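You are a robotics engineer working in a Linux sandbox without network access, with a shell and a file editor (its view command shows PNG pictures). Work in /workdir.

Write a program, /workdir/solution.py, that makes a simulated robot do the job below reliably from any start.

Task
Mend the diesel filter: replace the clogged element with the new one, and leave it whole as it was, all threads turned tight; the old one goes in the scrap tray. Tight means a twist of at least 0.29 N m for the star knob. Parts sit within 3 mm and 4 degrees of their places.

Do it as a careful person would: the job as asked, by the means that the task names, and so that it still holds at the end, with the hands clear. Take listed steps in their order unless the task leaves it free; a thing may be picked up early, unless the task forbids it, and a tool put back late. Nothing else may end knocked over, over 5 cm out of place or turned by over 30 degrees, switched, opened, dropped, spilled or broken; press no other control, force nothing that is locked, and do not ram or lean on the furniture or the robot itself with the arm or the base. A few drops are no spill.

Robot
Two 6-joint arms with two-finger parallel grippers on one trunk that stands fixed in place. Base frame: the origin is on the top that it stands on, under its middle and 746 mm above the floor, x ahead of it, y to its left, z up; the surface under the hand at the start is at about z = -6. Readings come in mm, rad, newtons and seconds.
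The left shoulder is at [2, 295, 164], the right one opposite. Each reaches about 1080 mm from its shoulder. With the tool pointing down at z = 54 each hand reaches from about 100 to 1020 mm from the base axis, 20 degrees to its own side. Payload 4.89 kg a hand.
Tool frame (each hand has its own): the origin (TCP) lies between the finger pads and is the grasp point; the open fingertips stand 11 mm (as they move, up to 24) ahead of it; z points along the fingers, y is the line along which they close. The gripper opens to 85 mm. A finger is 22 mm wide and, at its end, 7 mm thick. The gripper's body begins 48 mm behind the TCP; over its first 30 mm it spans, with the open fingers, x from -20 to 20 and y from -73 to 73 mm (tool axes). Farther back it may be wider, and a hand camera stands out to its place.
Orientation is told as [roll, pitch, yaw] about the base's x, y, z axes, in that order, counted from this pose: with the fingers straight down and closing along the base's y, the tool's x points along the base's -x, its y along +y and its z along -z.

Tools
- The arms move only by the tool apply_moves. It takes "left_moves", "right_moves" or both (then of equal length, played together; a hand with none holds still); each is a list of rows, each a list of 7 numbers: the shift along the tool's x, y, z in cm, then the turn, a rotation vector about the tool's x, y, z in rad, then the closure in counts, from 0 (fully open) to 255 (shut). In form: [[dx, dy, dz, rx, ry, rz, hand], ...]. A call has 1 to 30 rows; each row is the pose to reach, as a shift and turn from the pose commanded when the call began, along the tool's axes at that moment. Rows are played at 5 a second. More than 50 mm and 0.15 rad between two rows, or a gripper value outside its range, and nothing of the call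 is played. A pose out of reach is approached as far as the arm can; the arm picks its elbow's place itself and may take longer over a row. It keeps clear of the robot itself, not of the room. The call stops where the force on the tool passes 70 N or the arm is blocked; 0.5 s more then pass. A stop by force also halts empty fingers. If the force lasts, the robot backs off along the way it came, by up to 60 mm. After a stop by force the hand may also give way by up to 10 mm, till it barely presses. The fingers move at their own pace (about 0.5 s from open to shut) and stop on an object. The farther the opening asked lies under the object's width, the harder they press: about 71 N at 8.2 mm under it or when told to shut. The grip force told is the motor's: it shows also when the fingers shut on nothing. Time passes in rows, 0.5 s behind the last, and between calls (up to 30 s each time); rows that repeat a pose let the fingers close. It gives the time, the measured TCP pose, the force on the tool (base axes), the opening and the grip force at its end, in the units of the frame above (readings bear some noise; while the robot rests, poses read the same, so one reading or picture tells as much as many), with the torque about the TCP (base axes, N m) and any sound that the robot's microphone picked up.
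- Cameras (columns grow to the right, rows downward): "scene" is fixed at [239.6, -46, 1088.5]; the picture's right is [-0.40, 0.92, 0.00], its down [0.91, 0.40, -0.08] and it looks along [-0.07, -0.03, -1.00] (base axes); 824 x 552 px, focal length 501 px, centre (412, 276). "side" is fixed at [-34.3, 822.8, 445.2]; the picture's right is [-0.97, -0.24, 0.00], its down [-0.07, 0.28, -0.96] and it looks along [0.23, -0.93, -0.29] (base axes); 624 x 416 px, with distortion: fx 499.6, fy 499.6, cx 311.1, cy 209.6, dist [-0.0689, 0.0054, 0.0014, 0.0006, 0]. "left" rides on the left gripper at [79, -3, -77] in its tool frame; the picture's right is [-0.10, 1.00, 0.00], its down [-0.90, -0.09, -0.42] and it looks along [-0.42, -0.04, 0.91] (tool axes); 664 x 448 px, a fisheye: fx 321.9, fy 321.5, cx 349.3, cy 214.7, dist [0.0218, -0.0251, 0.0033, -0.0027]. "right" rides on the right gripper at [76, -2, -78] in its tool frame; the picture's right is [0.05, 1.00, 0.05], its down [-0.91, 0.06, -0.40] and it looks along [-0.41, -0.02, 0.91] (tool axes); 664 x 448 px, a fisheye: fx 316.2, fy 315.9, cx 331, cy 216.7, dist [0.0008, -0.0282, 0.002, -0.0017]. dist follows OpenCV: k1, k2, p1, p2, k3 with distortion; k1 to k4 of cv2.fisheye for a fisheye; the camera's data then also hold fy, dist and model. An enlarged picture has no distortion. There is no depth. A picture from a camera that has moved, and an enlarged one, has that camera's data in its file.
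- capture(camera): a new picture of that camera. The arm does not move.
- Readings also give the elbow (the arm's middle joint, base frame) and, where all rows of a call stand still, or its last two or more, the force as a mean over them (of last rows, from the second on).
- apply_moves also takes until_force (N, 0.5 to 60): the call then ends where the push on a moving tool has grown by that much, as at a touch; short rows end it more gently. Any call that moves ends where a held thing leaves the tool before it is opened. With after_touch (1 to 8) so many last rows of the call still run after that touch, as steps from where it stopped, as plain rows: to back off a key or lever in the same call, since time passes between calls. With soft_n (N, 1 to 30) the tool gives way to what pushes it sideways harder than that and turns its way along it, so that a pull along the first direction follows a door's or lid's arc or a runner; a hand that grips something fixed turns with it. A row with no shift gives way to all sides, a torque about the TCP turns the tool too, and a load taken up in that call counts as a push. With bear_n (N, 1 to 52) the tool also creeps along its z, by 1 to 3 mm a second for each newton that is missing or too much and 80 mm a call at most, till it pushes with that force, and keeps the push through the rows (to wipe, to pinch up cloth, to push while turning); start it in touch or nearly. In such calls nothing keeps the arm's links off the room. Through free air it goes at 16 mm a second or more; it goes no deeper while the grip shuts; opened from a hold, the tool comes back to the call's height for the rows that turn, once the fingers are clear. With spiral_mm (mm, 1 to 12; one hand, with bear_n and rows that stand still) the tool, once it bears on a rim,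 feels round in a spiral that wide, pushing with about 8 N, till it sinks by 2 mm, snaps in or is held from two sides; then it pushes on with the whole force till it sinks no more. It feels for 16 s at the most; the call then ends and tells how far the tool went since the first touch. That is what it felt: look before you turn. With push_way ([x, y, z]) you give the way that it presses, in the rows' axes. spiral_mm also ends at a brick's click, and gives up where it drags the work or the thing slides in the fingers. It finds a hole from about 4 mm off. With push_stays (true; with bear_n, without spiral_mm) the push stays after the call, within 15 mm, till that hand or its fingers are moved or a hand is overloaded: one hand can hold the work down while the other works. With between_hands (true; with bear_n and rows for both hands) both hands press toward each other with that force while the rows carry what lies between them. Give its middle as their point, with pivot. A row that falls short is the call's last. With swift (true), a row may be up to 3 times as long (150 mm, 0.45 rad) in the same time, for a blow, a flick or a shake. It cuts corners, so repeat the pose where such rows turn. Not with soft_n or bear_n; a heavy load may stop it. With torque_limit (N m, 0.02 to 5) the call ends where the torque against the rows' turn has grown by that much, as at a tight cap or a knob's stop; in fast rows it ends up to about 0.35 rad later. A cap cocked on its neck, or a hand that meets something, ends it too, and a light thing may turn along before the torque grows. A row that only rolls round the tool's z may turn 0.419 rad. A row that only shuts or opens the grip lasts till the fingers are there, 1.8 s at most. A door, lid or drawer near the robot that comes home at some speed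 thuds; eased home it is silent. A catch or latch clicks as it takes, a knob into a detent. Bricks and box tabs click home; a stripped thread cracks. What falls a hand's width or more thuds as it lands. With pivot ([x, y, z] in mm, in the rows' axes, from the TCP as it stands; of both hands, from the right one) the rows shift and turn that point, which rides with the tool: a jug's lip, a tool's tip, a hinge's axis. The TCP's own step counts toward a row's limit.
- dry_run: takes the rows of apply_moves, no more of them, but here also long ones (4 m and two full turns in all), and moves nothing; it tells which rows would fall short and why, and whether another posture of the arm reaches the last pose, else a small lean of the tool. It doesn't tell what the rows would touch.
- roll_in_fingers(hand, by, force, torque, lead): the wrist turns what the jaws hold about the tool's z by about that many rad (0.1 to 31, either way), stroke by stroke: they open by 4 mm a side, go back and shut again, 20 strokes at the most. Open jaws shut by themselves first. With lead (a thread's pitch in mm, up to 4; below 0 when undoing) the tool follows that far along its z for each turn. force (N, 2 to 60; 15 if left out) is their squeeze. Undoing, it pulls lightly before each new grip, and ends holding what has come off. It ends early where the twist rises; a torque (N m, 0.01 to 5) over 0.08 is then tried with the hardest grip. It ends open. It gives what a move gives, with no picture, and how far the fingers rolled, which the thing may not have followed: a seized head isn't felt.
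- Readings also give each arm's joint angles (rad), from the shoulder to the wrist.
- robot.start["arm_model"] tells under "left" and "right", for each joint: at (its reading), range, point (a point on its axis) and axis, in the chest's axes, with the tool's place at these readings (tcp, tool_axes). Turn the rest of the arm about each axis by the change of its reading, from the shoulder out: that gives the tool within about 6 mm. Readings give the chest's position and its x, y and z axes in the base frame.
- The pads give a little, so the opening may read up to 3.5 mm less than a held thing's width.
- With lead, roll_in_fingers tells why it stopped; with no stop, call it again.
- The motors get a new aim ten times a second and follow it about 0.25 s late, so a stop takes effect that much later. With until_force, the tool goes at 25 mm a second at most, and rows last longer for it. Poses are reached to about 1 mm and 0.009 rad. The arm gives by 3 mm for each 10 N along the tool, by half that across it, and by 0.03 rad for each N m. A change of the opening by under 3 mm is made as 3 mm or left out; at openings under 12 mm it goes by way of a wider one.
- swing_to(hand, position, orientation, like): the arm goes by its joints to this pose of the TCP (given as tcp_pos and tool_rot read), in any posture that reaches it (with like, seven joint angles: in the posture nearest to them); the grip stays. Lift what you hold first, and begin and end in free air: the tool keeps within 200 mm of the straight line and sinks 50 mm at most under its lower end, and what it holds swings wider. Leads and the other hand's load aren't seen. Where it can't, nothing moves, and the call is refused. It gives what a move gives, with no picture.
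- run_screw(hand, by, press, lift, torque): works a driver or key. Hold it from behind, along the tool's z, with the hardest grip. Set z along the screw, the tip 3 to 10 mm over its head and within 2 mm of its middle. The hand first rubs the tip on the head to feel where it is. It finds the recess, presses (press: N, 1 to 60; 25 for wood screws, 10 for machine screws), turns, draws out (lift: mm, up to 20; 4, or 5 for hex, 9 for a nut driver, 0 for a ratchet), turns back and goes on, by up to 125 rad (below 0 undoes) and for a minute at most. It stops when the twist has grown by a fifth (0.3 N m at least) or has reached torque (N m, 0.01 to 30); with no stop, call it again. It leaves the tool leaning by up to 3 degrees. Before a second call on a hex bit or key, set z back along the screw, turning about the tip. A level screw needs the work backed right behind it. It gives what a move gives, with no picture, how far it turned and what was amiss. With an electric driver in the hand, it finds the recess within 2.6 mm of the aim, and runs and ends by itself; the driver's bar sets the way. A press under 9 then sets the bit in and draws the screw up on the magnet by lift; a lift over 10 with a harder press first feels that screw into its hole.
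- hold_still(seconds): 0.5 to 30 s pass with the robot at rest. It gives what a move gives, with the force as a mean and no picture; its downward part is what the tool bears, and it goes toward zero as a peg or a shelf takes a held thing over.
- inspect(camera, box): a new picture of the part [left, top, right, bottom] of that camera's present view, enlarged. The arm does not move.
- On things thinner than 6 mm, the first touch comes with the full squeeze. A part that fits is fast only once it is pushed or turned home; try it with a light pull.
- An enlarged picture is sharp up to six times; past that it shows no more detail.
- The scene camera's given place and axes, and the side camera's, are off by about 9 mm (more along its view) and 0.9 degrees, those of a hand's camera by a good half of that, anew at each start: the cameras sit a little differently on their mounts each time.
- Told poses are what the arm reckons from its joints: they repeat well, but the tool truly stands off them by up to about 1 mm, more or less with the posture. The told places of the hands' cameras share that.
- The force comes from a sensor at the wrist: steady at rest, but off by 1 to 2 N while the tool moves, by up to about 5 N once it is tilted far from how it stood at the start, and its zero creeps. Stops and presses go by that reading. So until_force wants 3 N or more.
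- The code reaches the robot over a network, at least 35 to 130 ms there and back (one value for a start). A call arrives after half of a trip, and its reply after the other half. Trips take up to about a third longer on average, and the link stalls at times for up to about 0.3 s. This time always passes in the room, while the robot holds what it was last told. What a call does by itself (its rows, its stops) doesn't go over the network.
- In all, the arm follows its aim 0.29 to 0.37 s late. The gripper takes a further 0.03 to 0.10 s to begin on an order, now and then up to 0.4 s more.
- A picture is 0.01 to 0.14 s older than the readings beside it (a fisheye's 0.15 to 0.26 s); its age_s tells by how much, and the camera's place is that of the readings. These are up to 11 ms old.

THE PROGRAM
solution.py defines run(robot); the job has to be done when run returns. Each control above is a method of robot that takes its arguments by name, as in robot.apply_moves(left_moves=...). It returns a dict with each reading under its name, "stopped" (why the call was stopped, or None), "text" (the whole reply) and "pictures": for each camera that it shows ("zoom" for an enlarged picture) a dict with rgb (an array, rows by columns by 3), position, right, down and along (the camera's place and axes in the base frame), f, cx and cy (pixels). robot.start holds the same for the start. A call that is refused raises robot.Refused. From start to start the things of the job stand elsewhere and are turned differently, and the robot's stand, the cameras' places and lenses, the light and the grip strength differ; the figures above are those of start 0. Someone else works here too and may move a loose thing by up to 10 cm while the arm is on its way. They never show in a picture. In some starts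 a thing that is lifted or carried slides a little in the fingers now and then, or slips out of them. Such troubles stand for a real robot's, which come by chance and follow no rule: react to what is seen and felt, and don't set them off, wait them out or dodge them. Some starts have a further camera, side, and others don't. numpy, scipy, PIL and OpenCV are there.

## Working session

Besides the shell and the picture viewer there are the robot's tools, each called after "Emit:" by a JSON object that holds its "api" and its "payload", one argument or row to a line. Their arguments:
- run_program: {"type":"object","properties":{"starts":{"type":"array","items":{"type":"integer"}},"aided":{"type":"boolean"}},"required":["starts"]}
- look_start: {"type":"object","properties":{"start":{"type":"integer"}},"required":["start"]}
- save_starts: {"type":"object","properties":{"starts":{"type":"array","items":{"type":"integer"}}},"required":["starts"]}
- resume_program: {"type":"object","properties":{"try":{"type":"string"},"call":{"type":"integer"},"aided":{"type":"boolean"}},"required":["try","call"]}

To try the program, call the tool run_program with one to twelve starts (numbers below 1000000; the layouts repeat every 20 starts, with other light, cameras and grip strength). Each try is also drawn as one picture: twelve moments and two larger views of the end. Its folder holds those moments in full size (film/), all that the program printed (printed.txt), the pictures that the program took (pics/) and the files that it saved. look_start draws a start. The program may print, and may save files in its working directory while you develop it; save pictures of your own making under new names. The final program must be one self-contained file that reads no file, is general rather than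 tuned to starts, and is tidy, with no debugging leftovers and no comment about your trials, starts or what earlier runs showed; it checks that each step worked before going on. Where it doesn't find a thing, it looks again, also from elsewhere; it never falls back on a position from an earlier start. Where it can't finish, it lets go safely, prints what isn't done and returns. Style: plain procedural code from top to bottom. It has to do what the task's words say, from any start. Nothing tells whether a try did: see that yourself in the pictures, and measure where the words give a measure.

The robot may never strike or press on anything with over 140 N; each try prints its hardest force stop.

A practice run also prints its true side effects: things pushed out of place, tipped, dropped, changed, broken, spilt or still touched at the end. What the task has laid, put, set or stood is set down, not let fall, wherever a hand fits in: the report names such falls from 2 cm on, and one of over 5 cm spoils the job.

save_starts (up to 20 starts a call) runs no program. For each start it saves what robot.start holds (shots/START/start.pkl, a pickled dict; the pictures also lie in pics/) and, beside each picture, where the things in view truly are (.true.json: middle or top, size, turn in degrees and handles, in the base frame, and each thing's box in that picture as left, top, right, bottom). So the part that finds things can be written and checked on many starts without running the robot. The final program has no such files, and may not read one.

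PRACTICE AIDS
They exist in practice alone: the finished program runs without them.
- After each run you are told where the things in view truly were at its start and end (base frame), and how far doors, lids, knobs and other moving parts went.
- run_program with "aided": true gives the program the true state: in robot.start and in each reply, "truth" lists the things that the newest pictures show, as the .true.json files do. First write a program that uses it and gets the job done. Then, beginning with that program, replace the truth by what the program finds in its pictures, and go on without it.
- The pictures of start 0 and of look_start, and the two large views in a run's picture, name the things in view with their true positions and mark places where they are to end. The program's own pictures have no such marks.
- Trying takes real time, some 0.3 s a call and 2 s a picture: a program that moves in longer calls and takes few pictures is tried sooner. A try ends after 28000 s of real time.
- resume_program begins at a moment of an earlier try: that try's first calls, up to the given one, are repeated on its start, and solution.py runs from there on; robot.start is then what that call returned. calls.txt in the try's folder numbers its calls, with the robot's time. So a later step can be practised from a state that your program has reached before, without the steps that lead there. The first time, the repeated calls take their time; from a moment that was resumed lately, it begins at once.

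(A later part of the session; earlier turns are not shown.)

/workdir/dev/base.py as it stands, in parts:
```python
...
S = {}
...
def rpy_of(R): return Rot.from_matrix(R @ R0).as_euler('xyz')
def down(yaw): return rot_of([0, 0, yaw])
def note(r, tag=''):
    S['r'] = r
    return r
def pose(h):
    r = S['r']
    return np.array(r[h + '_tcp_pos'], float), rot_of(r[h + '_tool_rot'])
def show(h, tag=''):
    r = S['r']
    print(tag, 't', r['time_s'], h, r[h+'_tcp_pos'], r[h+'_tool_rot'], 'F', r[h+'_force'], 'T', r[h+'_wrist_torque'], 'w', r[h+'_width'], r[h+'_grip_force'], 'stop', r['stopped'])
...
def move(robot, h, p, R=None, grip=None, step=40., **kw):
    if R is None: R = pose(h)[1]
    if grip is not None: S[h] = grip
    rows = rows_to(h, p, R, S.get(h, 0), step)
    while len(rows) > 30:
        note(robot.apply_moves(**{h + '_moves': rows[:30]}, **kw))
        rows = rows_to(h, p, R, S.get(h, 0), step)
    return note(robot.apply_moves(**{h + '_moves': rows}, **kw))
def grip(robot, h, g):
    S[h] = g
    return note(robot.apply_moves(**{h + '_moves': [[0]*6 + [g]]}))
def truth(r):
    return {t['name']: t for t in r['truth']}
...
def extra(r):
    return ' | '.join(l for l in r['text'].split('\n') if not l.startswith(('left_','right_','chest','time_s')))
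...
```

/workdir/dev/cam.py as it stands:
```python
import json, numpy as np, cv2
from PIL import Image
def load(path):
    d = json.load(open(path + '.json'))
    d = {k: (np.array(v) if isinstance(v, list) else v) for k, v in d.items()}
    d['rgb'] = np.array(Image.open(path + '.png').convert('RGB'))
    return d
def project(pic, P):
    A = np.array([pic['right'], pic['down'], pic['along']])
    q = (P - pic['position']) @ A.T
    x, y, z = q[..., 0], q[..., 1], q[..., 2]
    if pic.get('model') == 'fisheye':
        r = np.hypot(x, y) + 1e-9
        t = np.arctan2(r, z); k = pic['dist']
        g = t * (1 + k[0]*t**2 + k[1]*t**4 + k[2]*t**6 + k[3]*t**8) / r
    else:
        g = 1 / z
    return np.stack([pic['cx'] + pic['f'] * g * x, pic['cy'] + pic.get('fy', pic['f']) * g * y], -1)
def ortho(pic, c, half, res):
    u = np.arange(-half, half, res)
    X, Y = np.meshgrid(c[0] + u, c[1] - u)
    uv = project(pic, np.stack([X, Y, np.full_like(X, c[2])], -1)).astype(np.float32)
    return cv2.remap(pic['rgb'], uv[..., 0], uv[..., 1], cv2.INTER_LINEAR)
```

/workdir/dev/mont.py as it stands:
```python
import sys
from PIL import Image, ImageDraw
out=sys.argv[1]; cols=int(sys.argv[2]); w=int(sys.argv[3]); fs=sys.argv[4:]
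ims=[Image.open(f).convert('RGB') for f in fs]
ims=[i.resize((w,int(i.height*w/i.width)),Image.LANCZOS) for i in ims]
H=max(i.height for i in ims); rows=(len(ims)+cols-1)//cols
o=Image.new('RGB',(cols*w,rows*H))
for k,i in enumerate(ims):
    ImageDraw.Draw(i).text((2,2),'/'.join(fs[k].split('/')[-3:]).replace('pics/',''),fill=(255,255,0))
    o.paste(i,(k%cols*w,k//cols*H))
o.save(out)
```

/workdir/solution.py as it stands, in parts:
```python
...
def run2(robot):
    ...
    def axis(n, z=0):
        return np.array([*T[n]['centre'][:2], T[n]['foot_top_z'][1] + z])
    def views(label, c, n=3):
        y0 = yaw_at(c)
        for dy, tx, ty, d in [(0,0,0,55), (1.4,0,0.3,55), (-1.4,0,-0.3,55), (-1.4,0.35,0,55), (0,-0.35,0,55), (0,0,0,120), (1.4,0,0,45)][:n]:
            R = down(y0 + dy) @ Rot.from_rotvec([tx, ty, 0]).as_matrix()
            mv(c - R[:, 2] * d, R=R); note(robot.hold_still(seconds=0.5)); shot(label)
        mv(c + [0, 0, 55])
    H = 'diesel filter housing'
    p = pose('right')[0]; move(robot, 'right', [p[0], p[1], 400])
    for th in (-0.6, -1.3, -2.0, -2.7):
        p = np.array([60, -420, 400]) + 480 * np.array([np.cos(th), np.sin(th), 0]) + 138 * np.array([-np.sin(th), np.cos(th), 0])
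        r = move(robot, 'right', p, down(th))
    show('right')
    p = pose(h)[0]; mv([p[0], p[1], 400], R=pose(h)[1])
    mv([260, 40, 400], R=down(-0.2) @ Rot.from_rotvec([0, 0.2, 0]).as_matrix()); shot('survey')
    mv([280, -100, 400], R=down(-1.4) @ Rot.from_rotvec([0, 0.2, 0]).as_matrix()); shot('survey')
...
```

```bash
cd /workdir; f() { sed -e 's/\.0\([],]\)/\1/g' -e 's/; the commanded pose now lies.*//' -e 's/diesel filter //' -e 's/stopped in row . (left hand): the force on the tool changed by as much as was asked/TOUCH/' $1 | cut -c1-260; }; f runs/006_start2/printed.txt | grep -n -v -E '^(turned|gripped|pull)' | sed -n '10,48p'; echo; f runs/006_start7/printed.txt | head -11;  f runs/006_start8/printed.txt | head -11; ls -la runs/006_start2/*.pkl
```

```text
42:     [('star knob', [319, -209, 39], -90, 0)]
43: t 144.3 left [319.9, -209.7, 55.7] [0, -0.003, -0.981] F [0.6, -0.4, -0.5] T [0.04, 0.08, 0] w 36.8 60.1 stop None
44: t 146.6 left [320.3, -211, 24.6] [0, -0.003, -0.981] F [0.6, 0.4, 1.3] T [-0.09, 0.08, 0] w 36.8 61.2 stop TOUCH
45:     [('star knob', [320, -210, 8], -90, 0)]
46: t 187.0 left [435.9, -47, 139.6] [-0.002, -0.003, -0.667] F [0.4, 0.4, 0.1] T [-0.05, 0.07, -0.01] w 33.1 60.7 stop None
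47:     [('filter cover', [440, -250, 52], -103, 0)]
48: t 196.2 left [439.9, -249.8, 88] [-0.002, -0.002, -0.878] F [0.4, 0.1, 0] T [-0.03, 0.06, -0.01] w 33.1 60.8 stop None
49: t 198.5 left [440.1, -250.5, 58.6] [0, 0.004, -0.886] F [0.6, -0.5, 0.7] T [-0.04, 0.05, 0] w 33.1 60.4 stop TOUCH
50:     [('filter cover', [440, -251, 22], -104, 0)]
51: t 239.4 left [436, -47.7, 108.4] [-0.002, 0.003, -0.669] F [0.3, 0.6, 0.9] T [-0.08, 0.13, -0.01] w 51.6 41.9 stop None
52:     [('clogged element', [325, 226, 71], -65, 0)]
53: t 251.1 left [325, 226.6, 111.8] [-0.002, 0, -0.211] F [0.4, 0.3, -0.2] T [-0.05, 0.08, 0.01] w 51.6 42.0 stop None
54: t 253.4 left [325.9, 226, 80.5] [-0.002, 0, -0.208] F [0.6, -0.6, 1.2] T [0.04, 0.1, 0.02] w 51.6 41.6 stop TOUCH
55:     [('clogged element', [326, 226, 40], -64, 0)]
56:     [('element', [217, -35, 36], 64, 0)]
57:     [('element', [217, -35, 36], 64, 0)]
58: t 317.5 left [216.9, -35.4, 77.5] [0.005, -0.005, -0.955] F [0.8, -0.1, 0.2] T [0.02, 0.12, 0] w 51.9 47.0 stop None
59:     [('element', [260, -38, 220], 68, 1)]
60: t 320.1 left [261, -38.4, 261.9] [0, 0.009, -0.888] F [1.4, -0.2, -0.5] T [0.02, 0.19, -0.01] w 51.9 47.4 stop None
61:     [('element', [435, -46, 220], 81, 1)]
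62: t 323.2 left [435.6, -46.4, 262] [-0.002, 0.003, -0.665] F [1, 0.2, -0.3] T [-0.03, 0.12, -0.01] w 51.9 46.9 stop None
63: t 330.8 left [436.8, -47.5, 109.1] [-0.002, -0.002, -0.674] F [1.2, -0.3, 1.2] T [0.05, 0.14, 0] w 51.9 47.4 stop TOUCH
64:     [('element', [436, -48, 68], 81, 0), ('housing', [436, -47, 72], -91, 0)]
65:     [('filter cover', [394, -301, 22], -103, 0)]
66: t 339.6 left [394.1, -300.9, 65.9] [-0.007, -0.003, -0.965] F [1.5, 0.4, 2.1] T [-0.06, 0.17, 0.01] w 65.2 0.3 stop TOUCH
67:     [('filter cover', [373, -324, 22], -103, 0)]
68: t 340.7 left [393.8, -301.7, 70.8] [-0.016, -0.004, -0.967] F [0.8, 0.2, 1.5] T [-0.02, 0.08, 0] w 38.0 0.0 stop stopped in row 1 (left hand): the force on the tool passed its limit at 70 N (the readings are from after the stop); the commanded pose is now the
69:     [('filter cover', [382, -320, 22], -104, 0)]
70: t 343.4 left [385.2, -268.3, 242] [0, -0.007, -0.956] F [1.1, 0.1, 0.3] T [-0.04, 0.14, 0] w 0.0 45.8 stop None
71:     [('filter cover', [382, -320, 22], -104, 0)]
72: t 346.5 left [435.4, -47.7, 242.2] [0.005, -0.002, -0.661] F [1.7, -0.6, 0] T [0.08, 0.25, 0] w 0.0 46.3 stop None
73:     [('filter cover', [382, -320, 22], -104, 0), ('housing', [436, -47, 72], -91, 0)]
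74:     [('star knob', [320, -210, 8], -90, 0)]
75:     [('star knob', [320, -210, 8], -90, 0)]
76: t 364.4 left [320.1, -210, 25.6] [-0.002, -0.004, -0.986] F [1, -0.2, 1.2] T [-0.01, 0.11, 0.01] w 36.8 60.5 stop None
77:     [('star knob', [343, -178, 189], -90, 0)]
78: t 367.1 left [343.5, -177.5, 206.3] [-0.002, 0.002, -0.984] F [0.3, 0.1, -0.2] T [-0.03, 0.05, -0.01] w 36.8 60.9 stop None
79:     [('star knob', [436, -48, 188], -90, 0)]
80: t 369.8 left [435.9, -47.9, 206.5] [-0.002, -0.002, -0.993] F [0.4, 0.1, 0.3] T [0, 0.07, 0] w 36.8 60.9 stop None

 t 12.4 right [-315.7, -750.1, 399.3] [0.003, -0.005, -2.7] F [0.1, -0.3, 0.4] T [0.04, -0.01, 0.03] w 85.3 0.0 stop None
     [('housing', [391, -148, 83], -79, 0), ('star knob', [391, -149, 160], -79, 0), ('element', [247, -139, 43], -29, 0)]
gripped t 56.0 left [391.6, -148.8, 179.9] [-0.005, 0.002, 2.796] F [3.9, 1.6, 2.2] T [0.47, -0.25, 0.05] w 41.2 56.9 stop None
turned t 57.0 left [391.4, -149, 179.8] [-0.005, 0.002, 2.848] F [1.1, 1.1, 0.1] T [0.27, -0.27, -0.08] w 41.2 56.9 stop None
turned t 58.0 left [391.4, -149.2, 179.8] [-0.005, 0.002, 2.896] F [1.4, 1.2, 0.1] T [0.16, -0.09, -0.02] w 41.2 56.3 stop None
turned t 59.0 left [391.3, -149.1, 179.8] [-0.007, 0.002, 2.997] F [0.2, 1, 0.5] T [0.13, -0.07, 0.02] w 41.2 56.8 stop None
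turned t 60.0 left [391.3, -148.9, 179.8] [-0.007, 0.002, -3.089] F [-0.1, -0.6, 0.4] T [0.42, -0.06, -0.04] w 41.2 56.3 stop None
turned t 62.0 left [389.2, -149, 180.2] [-0.007, 0.005, -0.889] F [-5.4, 3.9, 3] T [-0.2, 0.38, -0.04] w 41.2 56.4 stop None
turned t 64.0 left [390.6, -150.6, 180.8] [-0.01, 0.005, 1.312] F [-1.1, -4.4, 1.9] T [-0.26, -0.16, -0.03] w 41.2 56.9 stop None
pull t 65.6 left [390.6, -150.6, 180.8] [-0.01, 0.005, 1.316] F [-0.9, -3.2, -0.2] T [-0.03, -0.06, 0] w 41.2 56.2 stop TOUCH
     [('housing', [390, -150, 83], -79, 0), ('star knob', [389, -150, 161], -164, 0)]
 t 10.6 right [-315.1, -749.4, 400] [0.002, -0.002, -2.701] F [0.6, 0, -0.4] T [-0.02, 0.1, -0.01] w 85.0 0.0 stop None
     [('housing', [295, -77, 77], -115, 0), ('star knob', [295, -78, 154], -115, 0), ('element', [251, -386, 37], -166, 0)]
gripped t 51.0 left [294.7, -78.1, 172.4] [-0.002, 0.005, 3.068] F [-0.5, -1, 1] T [0.66, -0.14, 0.12] w 41.3 36.4 stop None
turned t 51.9 left [294.7, -78.8, 172.2] [-0.002, 0.005, 3.115] F [0.7, -1, -0.2] T [-0.34, -0.03, -0.07] w 41.3 36.7 stop None
turned t 52.8 left [294.7, -78.8, 172.2] [-0.002, 0.005, -3.119] F [-0.7, 1.4, 1.6] T [0.2, 0.11, 0.05] w 41.3 36.3 stop None
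turned t 53.7 left [294.6, -78.8, 172.2] [-0.001, 0.005, -3.014] F [-0.6, -0.5, 0.6] T [0.12, -0.06, -0.01] w 41.3 36.2 stop None
turned t 54.6 left [294.5, -78.9, 172.3] [-0.004, 0.005, -2.817] F [0, -2.2, -0.3] T [0.33, 0.07, 0.01] w 41.3 36.9 stop None
turned t 56.5 left [295.2, -79.3, 172.9] [-0.005, -0.002, -0.613] F [0.9, -2.4, 1.6] T [-0.13, 0.17, -0.03] w 41.3 36.7 stop None
turned t 58.4 left [295.7, -77.7, 173.4] [-0.004, -0.004, 1.588] F [2.7, 1.2, 2.4] T [0.09, 0.1, -0.02] w 41.3 36.5 stop None
pull t 60.0 left [295.1, -78, 173.3] [-0.002, -0.002, 1.592] F [-1.2, 0.3, -0.4] T [0, 0.05, 0.03] w 41.3 36.0 stop TOUCH
     [('housing', [295, -78, 77], -115, 0), ('star knob', [294, -78, 155], 160, 0)]
-rw-r--r-- 1 agent agent 112338 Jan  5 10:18 runs/006_start2/log.pkl
```

```bash
cd /workdir; tail -3 runs/006_start8/calls.txt; cat dev/base.py > solution.py; cat >> solution.py <<'EOF'

import sys
def run(robot):
    sys.stdout = open('out.txt', 'w', buffering=1)
    note(robot.hold_still(seconds=0.5))
    h = 'left'; S[h] = 255; T = {}
    H = 'diesel filter housing'
    def st():
        T.update(truth(robot.capture(camera=h)))
        print('    ', [(T[n]['centre'], T[n]['yaw']) for n in (H, 'filter cover', 'star knob')])
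    def turn(a, step=0.4, g=255, **kw):
        m = int(abs(a) / step) + 1
        r = note(robot.apply_moves(left_moves=[[0,0,0,0,0,a * k / m, g] for k in range(1, m + 1)], **kw))
        if g == 255: show(h, 'turned %.2f' % a)
        return r
    st()
    A = 5 * 2 * np.pi / 7
    def regrip(a):
        z = pose(h)[0]; R = pose(h)[1]
        note(robot.apply_moves(left_moves=[[0]*6+[255]]*5, bear_n=1)); show(h, 'eased')
        grip(robot, h, 85); show(h, 'open'); turn(-a, g=85); st()
        move(robot, h, [*z[:2], T['star knob']['foot_top_z'][1] + 6], down(rpy_of(pose(h)[1])[2])); grip(robot, h, 255); show(h, 'gripped')
    for i in range(5):
        y0 = S['r']['left_joint angles'][6]
        note(robot.apply_moves(left_moves=[[0]*6+[255]]*4, bear_n=15)); show(h, 'press')
        r = turn(A, 0.15, bear_n=15, torque_limit=0.15)
        d = abs(S['r']['left_joint angles'][6] - y0); print('turned by', d)
        if r['stopped']: break
        regrip(A)
    st()
    regrip(np.round(d / (A / 5)) * A / 5)
    for tq in (0.15, 0.2, 0.25, 0.3, 0.35, 0.4, 0.45, 0.5, 0.6, 0.7, 0.8, 1.0, 1.2):
        turn(-0.03)
        note(robot.apply_moves(left_moves=[[0]*6+[255]]*4, bear_n=15)); show(h, 'press')
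        y0 = S['r']['left_joint angles'][6]
        r = turn(0.58, 0.02, bear_n=15, torque_limit=tq); print('LIMIT', tq, S['r']['left_joint angles'][6] - y0, extra(r)[60:]); st()
EOF
```

```text
314 439.6 s apply_moves
315 440.5 s apply_moves
316 442.2 s apply_moves
```

Emit:
{"api": "resume_program", "payload": {
  "try": "006_start8",
  "call": 316,
  "aided": true
}}

```text
start 8: the program ran to its end; ended at 581 s after 79 calls; force stops 0; side effects: df knob is still touched; picture: runs/007_start8/film.png
truly, at the start (base frame, mm): diesel filter housing middle [295.0, -77.0, 77.0], turned -115.0 degrees; element middle [251.0, -386.0, 37.0], turned -166.0 degrees; filter cover middle [295.0, -77.0, 112.0], turned -115.0 degrees; star knob middle [295.0, -78.0, 154.0], turned -115.0 degrees; scrap top [257.0, 184.0, -3.0], turned -73.0 degrees; leaflet middle [534.0, 92.0, 131.0], turned -90.0 degrees
truly, at the end (base frame, mm): diesel filter housing middle [293.0, -92.0, 77.0], turned 99.0 degrees; element middle [293.0, -93.0, 72.0], turned 64.0 degrees; filter cover middle [293.0, -93.0, 112.0], turned 99.0 degrees; star knob middle [294.0, -92.0, 154.0], turned 33.0 degrees; clogged element middle [257.0, 184.0, 41.0], turned -87.0 degrees; scrap top [258.0, 184.0, -3.0], turned -73.0 degrees; leaflet middle [534.0, 92.0, 131.0], turned -90.0 degrees; scrap tray middle [258.0, 184.0, 11.0], turned -73.0 degrees
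```

```bash
cd /workdir; D=$(ls -d runs/* | tail -1); ls $D; sed -e 's/\.0\([],]\)/\1/g' -e 's/; the commanded pose now lies.*//' -e 's/(left hand): //' $D/out.txt | cut -c1-200
```

```text
calls.txt
film
film.png
out.txt
pics
printed.txt
solution.py
     [([289, -86, 77], -116.0), ([290, -85, 112], -116.0), ([290, -85, 156], 61.0)]
press t 444.9 left [289.7, -85.5, 175.9] [-0.003, -0.005, 1.644] F [-2.5, 3, 15.9] T [0.22, 0.12, 0.01] w 41.3 36.4 stop None
turned 4.49 t 451.6 left [289.5, -85.4, 175] [0, 0, -2.841] F [-1.7, 3.4, 14.1] T [0.08, 0.1, 0.02] w 41.3 37.0 stop None
turned by 4.487
eased t 453.3 left [289.5, -85.4, 175] [0, -0.002, -2.841] F [-0.1, 0.8, 2.2] T [-0.02, 0.01, 0.01] w 41.3 36.4 stop None
open t 454.4 left [289.5, -85.4, 173.8] [0, -0.002, -2.841] F [0, 0.1, -0.5] T [-0.01, 0, 0] w 56.9 0.0 stop None
     [([290, -86, 77], -116.0), ([290, -86, 112], -116.0), ([289, -86, 155], 164.0)]
gripped t 460.1 left [289.5, -85.2, 174.3] [-0.005, 0.002, 1.645] F [2.6, 0.3, 0.1] T [0.05, 0.01, -0.01] w 41.3 36.6 stop None
press t 461.6 left [289.5, -85.2, 174.3] [-0.005, 0, 1.645] F [-1.5, 2.6, 14.1] T [0.14, 0.1, 0.01] w 41.3 37.1 stop None
turned 4.49 t 468.3 left [288.4, -85.7, 173.5] [-0.002, -0.004, -2.843] F [-4, 1.9, 14.1] T [0.21, 0.25, 0.01] w 41.3 36.5 stop None
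turned by 4.491
eased t 470.0 left [288.4, -85.8, 173.5] [-0.004, -0.002, -2.843] F [-2.7, -1.1, 2.3] T [0.15, 0.2, 0.02] w 41.3 36.9 stop None
open t 471.6 left [288.4, -85.8, 173.5] [-0.004, -0.002, -2.843] F [-0.1, -0.8, -0.4] T [0.13, -0.02, -0.01] w 56.9 0.1 stop None
     [([289, -86, 77], -116.0), ([290, -86, 112], -116.0), ([289, -87, 154], -94.0)]
gripped t 476.8 left [288.6, -86.1, 172.9] [0, 0, 1.646] F [2, -1.6, -0.4] T [-0.11, -0.04, 0] w 41.3 36.8 stop None
press t 478.2 left [288.6, -86.2, 172.8] [-0.002, -0.004, 1.648] F [-2.5, 3.2, 13.8] T [0.08, -0.02, 0.01] w 41.3 36.3 stop None
turned 4.49 t 480.8 left [288.1, -86.6, 172.7] [-0.002, -0.002, 0.375] F [-0.2, 1.1, 2.5] T [-0.02, 0.01, -0.23] w 41.3 36.8 stop stopped in row 11 the torque grew by the amount asked; the commanded p
turned by 1.271
     [([288, -86, 77], -116.0), ([289, -86, 112], -116.0), ([287, -86, 154], -167.0)]
eased t 482.6 left [288.1, -86.6, 172.7] [0, 0, 0.384] F [0, -0.1, -0.4] T [-0.42, -0.18, -0.02] w 41.3 36.5 stop None
open t 483.8 left [288.1, -86.7, 172.6] [0, 0, 0.385] F [0.2, -0.4, -0.5] T [0.08, 0.03, 0] w 56.9 0.0 stop None
     [([288, -86, 77], -116.0), ([289, -86, 112], -116.0), ([287, -86, 154], -167.0)]
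gripped t 487.7 left [288.2, -86.5, 171.7] [0.002, 0, 1.279] F [-1.1, 0.6, 1.3] T [0.13, 0, 0] w 41.3 36.1 stop None
turned -0.03 t 488.6 left [288.2, -86.5, 171.7] [0.002, 0, 1.302] F [-1.3, 0.9, 2.5] T [0.28, 0.39, -0.15] w 41.0 36.0 stop None
press t 490.1 left [288.4, -86.8, 171.7] [0, -0.002, 1.307] F [-2.8, 3.2, 14.3] T [0.12, -0.12, 0] w 41.0 36.6 stop None
turned 0.58 t 491.2 left [288.5, -87, 171.7] [0, -0.001, 1.288] F [-0.8, 0.6, 0.8] T [-0.03, -0.19, -0.2] w 41.0 36.6 stop stopped in row 3 the torque grew by the amount asked; the commanded pose is n
LIMIT 0.15 -0.016999999999999904 73] | stopped in row 3 the torque grew by the amount asked; the commanded pose is now the measured one
     [([288, -86, 77], -116.0), ([289, -86, 112], -116.0), ([287, -86, 154], -166.0)]
turned -0.03 t 492.2 left [288.5, -86.9, 171.6] [0, -0.002, 1.321] F [0.4, -0.3, 0] T [-0.21, -0.25, -0.09] w 41.0 36.4 stop None
press t 493.7 left [288.6, -87.1, 171.6] [-0.002, -0.002, 1.326] F [-1.1, 1.6, 12.6] T [0.08, 0.08, 0.02] w 41.0 36.6 stop None
turned 0.58 t 494.7 left [288.8, -87.4, 171.6] [0, -0.002, 1.318] F [-1.2, 0.5, 2.4] T [0.24, -0.01, -0.19] w 41.0 36.3 stop stopped in row 3 the torque grew by the amount asked; the commanded pose is
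LIMIT 0.2 -0.006999999999999673 98] | stopped in row 3 the torque grew by the amount asked; the commanded pose is now the measured one
     [([288, -86, 77], -115.0), ([289, -86, 112], -116.0), ([287, -87, 154], -165.0)]
turned -0.03 t 495.7 left [288.8, -87.3, 171.6] [-0.002, -0.002, 1.346] F [-0.3, -0.6, 1.4] T [0.38, 0.3, -0.15] w 41.0 36.4 stop None
press t 497.2 left [288.9, -87.5, 171.5] [-0.002, -0.002, 1.351] F [-2.6, 2.6, 15.2] T [0.36, 0.09, -0.05] w 41.0 36.6 stop None
turned 0.58 t 498.6 left [289.1, -87.8, 171.5] [-0.002, -0.004, 1.316] F [-1.3, 0.8, 2.2] T [0.17, 0.03, -0.12] w 41.0 36.5 stop stopped in row 3 the torque grew by the amount asked; the commanded pos
LIMIT 0.25 -0.03500000000000014 98] | stopped in row 3 the torque grew by the amount asked; the commanded pose is now the measured one
     [([289, -87, 77], -115.0), ([289, -86, 112], -115.0), ([288, -87, 154], -165.0)]
turned -0.03 t 499.5 left [289, -87.7, 171.5] [-0.002, -0.003, 1.344] F [-0.5, 0.4, -0.7] T [-0.27, -0.49, -0.06] w 41.0 36.2 stop None
press t 501.1 left [289.2, -87.9, 171.5] [-0.002, -0.003, 1.349] F [-2, 2.4, 14.8] T [0.35, 0.35, -0.03] w 41.0 36.3 stop None
turned 0.58 t 503.1 left [289.5, -88.1, 171.5] [-0.004, -0.002, 1.29] F [-0.3, 0.4, 2.4] T [0.27, 0.31, -0.12] w 41.0 35.9 stop stopped in row 4 the torque grew by the amount asked; the commanded pose
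LIMIT 0.3 -0.05899999999999972 73] | stopped in row 4 the torque grew by the amount asked; the commanded pose is now the measured one
     [([289, -87, 77], -115.0), ([290, -87, 112], -115.0), ([288, -87, 154], -167.0)]
turned -0.03 t 504.1 left [289.4, -88.1, 171.5] [-0.002, -0.003, 1.318] F [0.8, -0.7, -0.2] T [-0.31, -0.51, -0.08] w 41.0 36.4 stop None
press t 505.6 left [289.6, -88.3, 171.5] [-0.004, -0.004, 1.323] F [-1.8, 2.3, 12.6] T [-0.02, -0.13, 0.03] w 41.0 36.1 stop None
turned 0.58 t 507.5 left [289.8, -89, 171.4] [-0.004, -0.003, 1.274] F [1.1, -0.8, -0.4] T [-0.1, 0.05, 0.02] w 41.0 35.8 stop stopped in row 4 the torque grew by the amount asked; the commanded pose 
LIMIT 0.35 -0.04899999999999993 73] | stopped in row 4 the torque grew by the amount asked; the commanded pose is now the measured one
     [([289, -88, 77], -115.0), ([290, -87, 112], -115.0), ([288, -88, 154], -168.0)]
turned -0.03 t 508.4 left [289.8, -88.9, 171.4] [-0.003, -0.004, 1.297] F [0.8, -0.3, 0.2] T [0.15, 0.25, -0.25] w 41.0 35.8 stop None
press t 509.9 left [289.9, -89.2, 171.3] [-0.003, -0.003, 1.307] F [-1.2, 2, 12.2] T [-0.03, -0.11, -0.01] w 41.0 36.1 stop None
turned 0.58 t 512.5 left [290.2, -89.5, 171.3] [-0.005, -0.003, 1.227] F [-0.5, 0, -0.2] T [-0.2, -0.39, -0.22] w 41.0 35.9 stop stopped in row 6 the torque grew by the amount asked; the commanded pos
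LIMIT 0.4 -0.08000000000000007 73] | stopped in row 6 the torque grew by the amount asked; the commanded pose is now the measured one
     [([290, -88, 77], -115.0), ([291, -88, 112], -115.0), ([289, -88, 154], -171.0)]
turned -0.03 t 513.5 left [290.2, -89.5, 171.3] [-0.003, -0.004, 1.257] F [-0.5, 0.1, -0.1] T [-0.21, -0.37, -0.25] w 41.0 36.0 stop None
press t 515.0 left [290.4, -89.6, 171.4] [-0.005, -0.004, 1.263] F [-2.7, 2.6, 15.3] T [0.36, 0.12, -0.13] w 41.0 36.3 stop None
turned 0.58 t 516.4 left [290.7, -89.9, 171.3] [-0.005, -0.004, 1.225] F [0.7, -0.8, 0.1] T [-0.27, -0.25, -0.12] w 41.0 36.1 stop stopped in row 4 the torque grew by the amount asked; the commanded p
LIMIT 0.45 -0.03799999999999981 73] | stopped in row 4 the torque grew by the amount asked; the commanded pose is now the measured one
     [([290, -89, 77], -115.0), ([291, -88, 112], -115.0), ([289, -89, 154], -172.0)]
turned -0.03 t 517.4 left [290.7, -89.9, 171.3] [-0.004, -0.005, 1.253] F [0.7, -0.6, 0] T [-0.02, -0.03, -0.3] w 41.0 36.1 stop None
press t 518.9 left [290.7, -90.5, 171] [-0.004, -0.005, 1.262] F [-2.5, 3, 15.2] T [0.17, 0.05, -0.13] w 41.0 35.3 stop None
turned 0.58 t 520.3 left [291.4, -90.6, 170.8] [-0.002, -0.007, 1.216] F [-1.2, 1, 3.5] T [0.21, 0.24, -0.05] w 41.0 34.6 stop stopped in row 4 the torque grew by the amount asked; the commanded pose 
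LIMIT 0.5 -0.04400000000000004 73] | stopped in row 4 the torque grew by the amount asked; the commanded pose is now the measured one
     [([291, -89, 77], -114.0), ([292, -89, 112], -114.0), ([290, -89, 154], -173.0)]
turned -0.03 t 521.3 left [291.4, -90.6, 170.8] [-0.002, -0.007, 1.243] F [0.5, -0.3, 1.7] T [0.47, 0.56, -0.3] w 41.0 34.9 stop None
press t 522.8 left [291.6, -90.9, 170.7] [-0.002, -0.007, 1.25] F [-1, 1.7, 13] T [0.21, 0.2, -0.1] w 40.6 35.1 stop None
turned 0.58 t 533.0 left [292.2, -91.1, 170.1] [-0.004, -0.009, 0.686] F [-1.5, -0.4, 16.5] T [0.26, -0.09, 0.52] w 41.0 36.3 stop None
LIMIT 0.6 -0.5640000000000001 96]
     [([293, -90, 77], -140.0), ([293, -90, 112], -141.0), ([292, -89, 154], 157.0)]
turned -0.03 t 534.0 left [292.2, -91.1, 170] [-0.009, -0.012, 0.691] F [1.3, -0.2, 14.4] T [0.19, -0.03, -0.3] w 41.0 35.0 stop None
press t 535.5 left [292.2, -91.1, 169.9] [-0.005, -0.013, 0.698] F [0.3, 1.1, 16.8] T [0.17, 0.02, -0.19] w 41.0 34.4 stop None
turned 0.58 t 546.3 left [292.3, -91.7, 169] [0.002, -0.012, 0.143] F [-0.2, 0, 15.3] T [-0.08, 0.03, 0.55] w 41.0 35.2 stop None
LIMIT 0.7 -0.554 2]
     [([293, -91, 77], -170.0), ([294, -91, 112], -170.0), ([293, -90, 154], 126.0)]
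turned -0.03 t 547.3 left [292.3, -91.7, 169] [0, -0.012, 0.145] F [0.7, 0, 15.4] T [0.28, -0.11, -0.2] w 41.0 34.8 stop None
press t 548.8 left [292.3, -91.7, 168.9] [-0.002, -0.01, 0.147] F [1.3, 0.1, 11.9] T [-0.09, -0.21, -0.11] w 41.0 35.3 stop None
turned 0.58 t 558.5 left [292.4, -91.8, 168.5] [0.004, -0.011, -0.408] F [0.7, -0.6, 11.5] T [-0.25, -0.1, 0.36] w 41.0 34.8 stop None
LIMIT 0.8 -0.555 43]
     [([294, -91, 77], 160.0), ([294, -92, 112], 160.0), ([294, -90, 154], 95.0)]
turned -0.03 t 559.5 left [292.3, -91.9, 168.5] [0.005, -0.009, -0.41] F [1.3, 1, 13.8] T [0.13, -0.11, -0.24] w 41.0 35.0 stop None
press t 561.0 left [292.3, -91.8, 168.5] [0.003, -0.009, -0.407] F [1.8, -1.9, 15.4] T [0.06, -0.06, -0.2] w 41.0 34.5 stop None
turned 0.58 t 570.3 left [292.3, -91.2, 168.1] [0.007, -0.012, -0.962] F [-1.5, 1, 15.3] T [-0.01, -0.29, 0.43] w 41.0 35.1 stop None
LIMIT 1.0 -0.557 42]
     [([294, -92, 77], 130.0), ([294, -92, 112], 130.0), ([294, -91, 154], 64.0)]
turned -0.03 t 571.3 left [292.3, -91.3, 168.1] [0.007, -0.012, -0.962] F [1.4, 1, 14.9] T [0, -0.15, -0.22] w 41.0 35.1 stop None
press t 572.8 left [292.3, -91.3, 168] [0.005, -0.012, -0.956] F [0.7, 1.4, 15.5] T [0.04, -0.17, -0.22] w 41.0 34.7 stop None
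turned 0.58 t 580.5 left [292.2, -91.5, 167.8] [0.005, -0.007, -1.508] F [0, -0.3, 16.9] T [0.16, 0.22, 0.35] w 41.0 35.1 stop None
LIMIT 1.2 -0.5529999999999999 65]
     [([293, -92, 77], 99.0), ([293, -93, 112], 99.0), ([294, -92, 154], 33.0)]
```

```bash
cd /workdir; cat > dev/data.py <<'EOF'
import glob, pickle, sys
sys.path.insert(0, '/workdir/dev')
from cam import load
def shots(run):
    log = pickle.load(open(f'/workdir/runs/{run}/log.pkl', 'rb'))
    fs = sorted((f[:-4] for f in glob.glob(f'/workdir/runs/{run}/pics/*.png') if '/000_' not in f), key=lambda f: int(f.split('/')[-1].split('_')[0]))
    assert len(fs) == len(log), (len(fs), len(log))
    for l, f in zip(log, fs): l['file'] = f
    return log
EOF
cat > dev/t2.py <<'EOF'
import sys; sys.path.insert(0,'dev')
from cam import *; from data import *
from scipy.spatial.transform import Rotation as Rot
from scipy.optimize import least_squares
L=2*np.pi/7
def star(R=20.4):
    P=[];Tn=[]
    c=[(1,-5.2),(1,5.2),(.812,21.2),(.812,30.2)]
    V=np.array([[R*r*np.cos(np.radians(a)+k*L),R*r*np.sin(np.radians(a)+k*L),0] for k in range(7) for r,a in c])
    for i in range(28):
        a,b=V[i],V[(i+1)%28]
        for t in ([.25,.5,.75] if i%2 else ([.5] if i%4 else [])):
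            P.append(a+t*(b-a));Tn.append((b-a)/np.linalg.norm(b-a))
    return np.array(P),np.array(Tn)
def corrected(pic,c):
    A=np.array([pic['right'],pic['down'],pic['along']])
    B=Rot.from_rotvec(c[3:]).as_matrix().T@A
    return {**pic,'position':pic['position']+c[:3]@A,'right':B[0],'down':B[1],'along':B[2]}
def edges(pic,P,Tn,w):
    uv=project(pic,P); t=project(pic,P+0.3*Tn)-uv; t/=np.linalg.norm(t,axis=1,keepdims=True); n=t[:,::-1]*[1,-1]
    o=np.arange(-w-2,w+2.01,0.5)
    pr=sum(cv2.remap(pic['im'],(uv[:,None]+n[:,None]*o[None,:,None]+t[:,None]*k).astype(np.float32),None,cv2.INTER_LINEAR) for k in(-1,0,1))/3
    g=np.linalg.norm(pr[:,2:]-pr[:,:-2],axis=2); o=o[1:-1]
    sc=g[:,1:-1]*(g[:,1:-1]>=g[:,2:])*(g[:,1:-1]>=g[:,:-2])*np.exp(-.5*(o[1:-1]/w)**2)
    i=sc.argmax(1)+1; r=np.arange(len(P)); a,b,c=g[r,i-1],g[r,i],g[r,i+1]
    d=o[i]+0.25*np.clip((a-c)/(a-2*b+c-1e-6),-1,1)
    return uv+n*d[:,None],n,b
def calib(run):
    log=[l for l in shots(run) if l['label']=='calib']; T=log[0]['truth']; K=T['star knob']
    pics=[load(l['file']) for l in log]
    for p in pics: p['im']=cv2.GaussianBlur(p['rgb'].astype(np.float32),(0,0),0.8)
    P,Tn=star()
    x=np.array([0,0,0,0,0,0,*K['centre'][:2],K['foot_top_z'][1],np.radians(K['yaw']+20.6),T['diesel filter housing']['size'][0]/169])
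    def world(x):
        R=Rot.from_rotvec([0,0,x[9]]).as_matrix(); return x[6:9]+x[10]*P@R.T,Tn@R.T
    # per view seed
    W,TT=world(x); obs=[]
    for p in pics:
        best=max(((np.minimum(edges(p,W+[dx,dy,dz],TT,1)[2],25).mean(),dx,dy,dz) for dx in np.arange(-10,10.1,1) for dy in np.arange(-10,10.1,1) for dz in (0,)))
        obs.append(edges(p,W+best[1:],TT,4))
    for w in (3,2,2,1.5):
        f=lambda x:np.concatenate([((project(corrected(p,x[:6]),world(x)[0])-o[0])*o[1]).sum(1) for p,o in zip(pics,obs)]+[x[:3]/5,x[3:6]/0.01])
        r=least_squares(f,x,loss='soft_l1',f_scale=0.5,x_scale=[1,1,1,.01,.01,.01,1,1,1,.05,.05]); x=r.x
        W,TT=world(x); obs=[edges(corrected(p,x[:6]),W,TT,w) for p in pics]
    print(run,'cam',x[:3].round(2),np.degrees(x[3:6]).round(2),'knob',x[6:9].round(2),K['centre'][:2],K['foot_top_z'][1],'ph',np.degrees(x[9])-K['yaw'],'s',x[10].round(4),round(T['diesel filter housing']['size'][0]/169,4),'res',np.abs(r.fun[:-6]).reshape(len(pics),-1).mean(1).round(2))
    return x
if __name__=='__main__':
    out={}
    for s in (1,2,7,8): out[s]=calib(f'006_start{s}')
    pickle.dump(out,open('dev/cal.pkl','wb'))
EOF
time python3 dev/t2.py; python3 - <<'EOF'
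import sys; sys.path.insert(0,'/workdir/dev')
from data import *
import subprocess
fs=[]
for s in (1,2,7,8):
    L=shots(f'006_start{s}')
    fs+=[L[0]['file']+'.png',L[1]['file']+'.png',[l for l in L if l['label']=='beside element'][0]['file']+'.png']
subprocess.run(['python3','/workdir/dev/mont.py','/workdir/dev/a.png','3','500']+fs)
EOF
```

```text
006_start1 cam [-0.36 -4.94 -3.52] [-0.3  -0.18  0.06] knob [ 141.64 -109.74  151.87] [141.0, -109.0] 152.0 ph 21.158430190373565 s 0.9681 0.9586 res [0.16 0.35 0.56 0.5  0.16 0.15 0.44]
006_start2 cam [ 1.07  3.39 -3.45] [-0.46 -0.36  0.14] knob [440.66 -43.36 153.56] [441.0, -43.0] 153.0 ph 20.394461515373308 s 0.9622 0.9349 res [0.2  0.44 0.24 0.4  0.25 0.29 0.43]
006_start7 cam [-1.91  1.06 -7.61] [-0.37 -0.39  0.13] knob [ 390.82 -147.79  172.7 ] [391.0, -149.0] 173.0 ph 21.008379714034348 s 1.0706 1.0473 res [0.26 0.44 0.2  0.32 0.33 0.18 0.4 ]
006_start8 cam [-0.33 -4.98  4.6 ] [-0.23 -0.35  0.01] knob [295.28 -77.57 166.32] [295.0, -78.0] 166.0 ph 20.837247234509903 s 1.0789 1.0473 res [0.16 0.83 0.18 0.41 0.2  0.21 0.44]
real	0m2.915s
user	0m2.911s
sys	0m0.092s
```

View /workdir/dev/a.png

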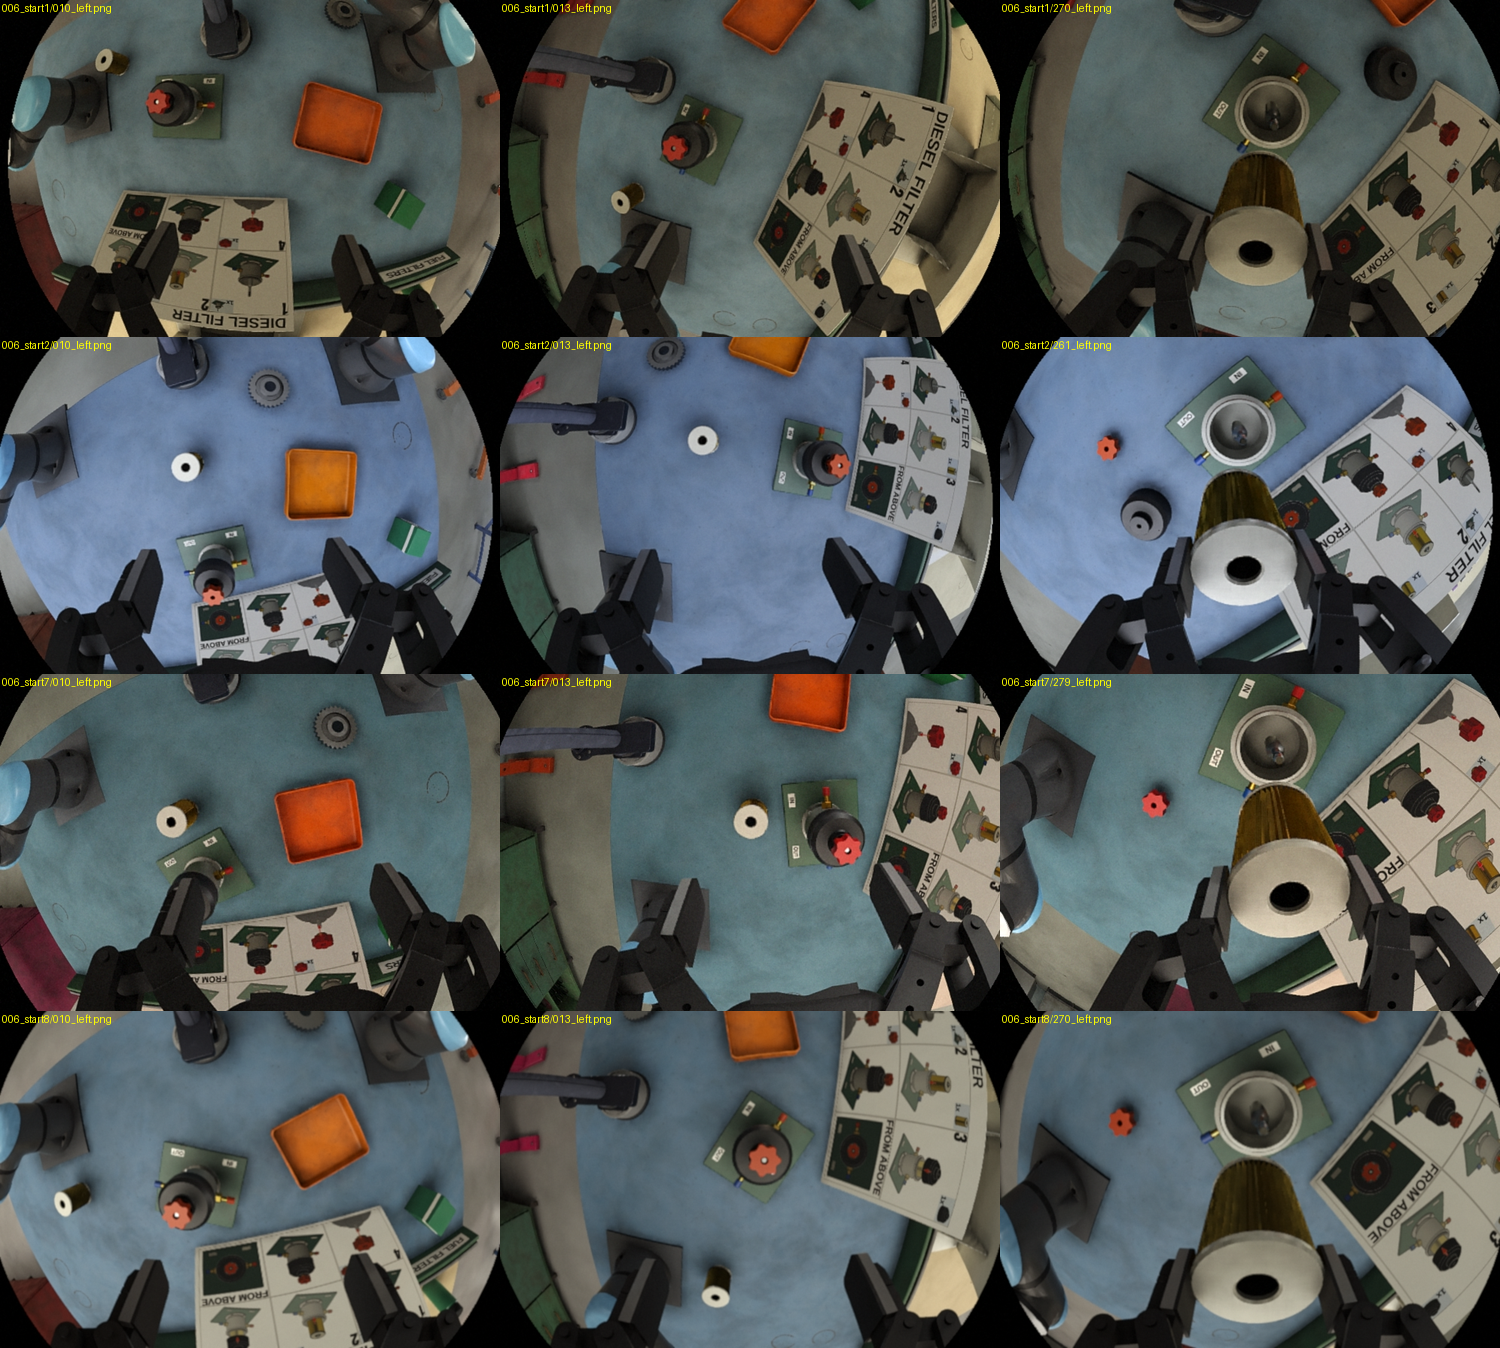

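```bash
cd /workdir; cat > dev/t3.py <<'EOF'
import sys; sys.path.insert(0,'dev')
from t2 import *
from scipy.ndimage import maximum_filter
cal=pickle.load(open('dev/cal.pkl','rb'))
ang=np.arange(48)*2*np.pi/48
U=np.stack([np.cos(ang),np.sin(ang),0*ang],1); V=np.stack([-np.sin(ang),np.cos(ang),0*ang],1)
def acc(pics,c,s,rs,zs):
    P=c+s*(rs[None,:,None,None]*U+zs[:,None,None,None]*np.array([0,0,1.]))
    tot=0
    for p in pics:
        uv=project(p,P); t=project(p,P+0.3*V)-uv; t/=np.linalg.norm(t,axis=-1,keepdims=True)
        m=uv.reshape(len(zs),-1,2).astype(np.float32)
        gx=cv2.remap(p['gx'],m,None,cv2.INTER_LINEAR).reshape(*uv.shape[:3],3); gy=cv2.remap(p['gy'],m,None,cv2.INTER_LINEAR).reshape(*uv.shape[:3],3)
        gn=np.linalg.norm(gx*t[...,1:]-gy*t[...,:1],axis=-1); gt=np.linalg.norm(gx*t[...,:1]+gy*t[...,1:],axis=-1)
        tot=tot+np.sqrt(np.maximum(gn-3*gt,0)).mean(-1)
    return tot/len(pics)
out=[]
for label,name,zmax,zmin in [('views filter cover','filter cover',62,-6),('calib','diesel filter housing',172,76),('cover on','diesel filter housing',172,76),('old in','diesel filter housing',172,76),('empty','diesel filter housing',100,4),('views element','element',90,-6),('views star knob','star knob',30,-6)]:
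    rs=np.arange(2,52,0.25); zs=np.arange(zmax,zmin,-0.5); A=0
    for st in (1,2,7,8):
        log=[l for l in shots(f'006_start{st}') if l['label']==label]; T=log[0]['truth']; s=T['diesel filter housing']['size'][0]/169
        pics=[corrected(load(l['file']),cal[st][:6]) for l in log]
        for p in pics:
            im=cv2.GaussianBlur(p['rgb'].astype(np.float32),(0,0),0.6); p['gx']=cv2.Sobel(im,-1,1,0)/8; p['gy']=cv2.Sobel(im,-1,0,1)/8
        c=np.array([*T[name]['centre'][:2],T[name]['foot_top_z'][0]])
        a=acc(pics,c,s,rs,zs); i,j=np.unravel_index((a*(rs>14)).argmax(),a.shape)
        b=max((acc(pics,c+[dx,dy,0],s,rs[j]+np.arange(-.5,.6,.25),zs[i]+np.arange(-2,2.1,.5)).max(),dx,dy) for dx in np.arange(-1.5,1.6,.25) for dy in np.arange(-1.5,1.6,.25))
        a=acc(pics,c+[*b[1:],0],s,rs,zs); A=A+a/4
        pk=np.argwhere((a==maximum_filter(a,(9,5)))); pk=sorted(pk,key=lambda q:-a[tuple(q)])[:7]
        print(label,st,b[1:],sorted((float(rs[j]),float(zs[i])) for i,j in pk))
    im=np.zeros((192,len(rs))); im[:len(zs)]=A/A.max()
    out.append(cv2.resize(im,(len(rs)*1,192*2)));out.append(np.ones((384,2)))
Image.fromarray((np.hstack(out)*255).astype(np.uint8)).save('dev/a.png')
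EOF
time python3 dev/t3.py | sed -e 's/np.float64//g' -e 's/\.0\([),]\)/\1/g' -e 's/, /,/g'
```

```text
views filter cover 1 ((0.5),(-0.5)) [(4.25,55.5),(16.75,55.5),(19.75,39.5),(38,39.5),(39.75,43.5),(43.75,34),(44.75,-0.5)]
views filter cover 2 ((0.25),(0.5)) [(4.25,56.5),(17.25,55),(18,57.5),(20.25,40),(38.75,40),(44.75,33.5),(48.5,24)]
views filter cover 7 ((0.5),(0)) [(4.25,55.5),(17.5,54),(18.5,55),(20.25,39.5),(38.5,39.5),(44.5,32.5),(46,1.5)]
views filter cover 8 ((-0.25),(0)) [(4.25,55.5),(17.25,54),(18.25,55),(20.25,39),(38.75,39),(44.75,32),(45.75,-1)]
calib 1 ((-0.25),(-0.75)) [(2.75,161.5),(4.75,166.5),(20,125.5),(38,126),(43.75,119.5),(44.75,88.5),(46.25,104.5)]
calib 2 ((0.75),(-0.5)) [(2.75,162.5),(4.75,168),(20.25,126.5),(38.75,126),(44.5,119.5),(45.75,89),(46.75,102.5)]
calib 7 ((0),(0)) [(3,161),(4.5,165),(38.25,126),(44.25,119),(45.5,87),(46.25,98.5),(46.75,103)]
calib 8 ((0.5),(-0.75)) [(3,160.5),(4.75,165),(38.75,125),(44.5,118),(45.5,86),(47,99.5),(49,108)]
cover on 1 ((-0.25),(-0.5)) [(3,161),(17,140.5),(17.5,144),(20,126),(38,127.5),(43.75,120),(45,89)]
cover on 2 ((0.5),(0)) [(3,162),(17,142),(18,144),(20.25,127.5),(38.5,127),(44.25,120.5),(45.75,90.5)]
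cover on 7 ((-0.25),(0.75)) [(3,161),(17.25,139.5),(18.25,141),(20.25,125.5),(38.5,125.5),(44.25,119),(48,109.5)]
cover on 8 ((0.25),(0.25)) [(3.25,160.5),(17.25,139.5),(18.25,141.5),(20.25,125),(38.75,125),(44.5,118.5),(45.5,86)]
old in 1 ((0),(-0.5)) [(3,161),(9.75,118),(27.75,117),(34.75,94.5),(37.25,87),(39.75,93.5),(44.75,87.5)]
old in 2 ((0.5),(0.25)) [(3,162),(10,118.5),(27.5,119),(35.25,93.5),(38.5,82),(41,90.5),(45.75,86.5)]
old in 7 ((-0.25),(0.5)) [(3,161),(10,117.5),(28.5,115.5),(35,93.5),(38.25,92.5),(40.25,92),(45.25,86)]
old in 8 ((0.25),(0.25)) [(3,160.5),(9.75,116.5),(27.75,117),(35.25,93),(38.75,87.5),(41,88.5),(45.75,85)]
empty 1 ((-0.5),(-0.5)) [(34.75,93.5),(36.75,99),(37.5,88),(38.25,98.5),(39.25,85.5),(39.75,95),(44.75,87)]
empty 2 ((0.25),(-0.25)) [(34.75,36),(35.25,93.5),(38.25,88),(40,85.5),(40,97),(41.25,91.5),(45.75,86.5)]
empty 7 ((-0.5),(0.25)) [(35.25,92.5),(37,100),(38,87),(38.5,92),(39.75,84),(40,94.5),(45.5,85)]
empty 8 ((0),(0)) [(34.25,35.5),(35.25,92),(38.5,86.5),(40,83.5),(40.25,94),(44.5,13),(45.75,85)]
views element 1 ((-0.25),(-0.25)) [(8.75,83.5),(23.75,-4.5),(26.25,6),(28,83.5),(28.5,5.5),(28.5,12),(29,16.5)]
views element 2 ((1),(0.25)) [(9,84),(25.5,77),(27.25,7),(27.5,18),(28.25,84.5),(28.5,67.5),(29,4.5)]
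views element 7 ((0.25),(0.25)) [(9,83),(25.5,0.5),(26.75,4),(28.25,8.5),(28.5,3),(28.5,14),(28.5,83)]
views element 8 ((0.25),(0)) [(8.75,83),(22.75,73),(26.5,-3.5),(27.25,5),(27.5,61),(28,68.5),(28.75,83)]
views star knob 1 ((-0.75),(-0.75)) [(4.5,23.5),(16.5,24),(19.5,2),(21,13.5),(21.25,9),(21.25,23.5),(24.25,17.5)]
views star knob 2 ((1),(0.75)) [(4.75,24.5),(10.75,-5.5),(17,24.5),(21.25,24.5),(21.5,3.5),(21.75,8),(22.5,16.5)]
views star knob 7 ((0.5),(1.5)) [(2.25,10.5),(4.25,23),(16.75,24),(20.5,-2),(21.25,7.5),(21.25,23.5),(23.75,17.5)]
views star knob 8 ((-0.75),(0.25)) [(4.5,23),(17,23.5),(18.75,26.5),(21,2.5),(21,7),(21.75,22.5),(22.75,0)]
real	1m8.438s
user	1m7.016s
sys	0m3.491s
```

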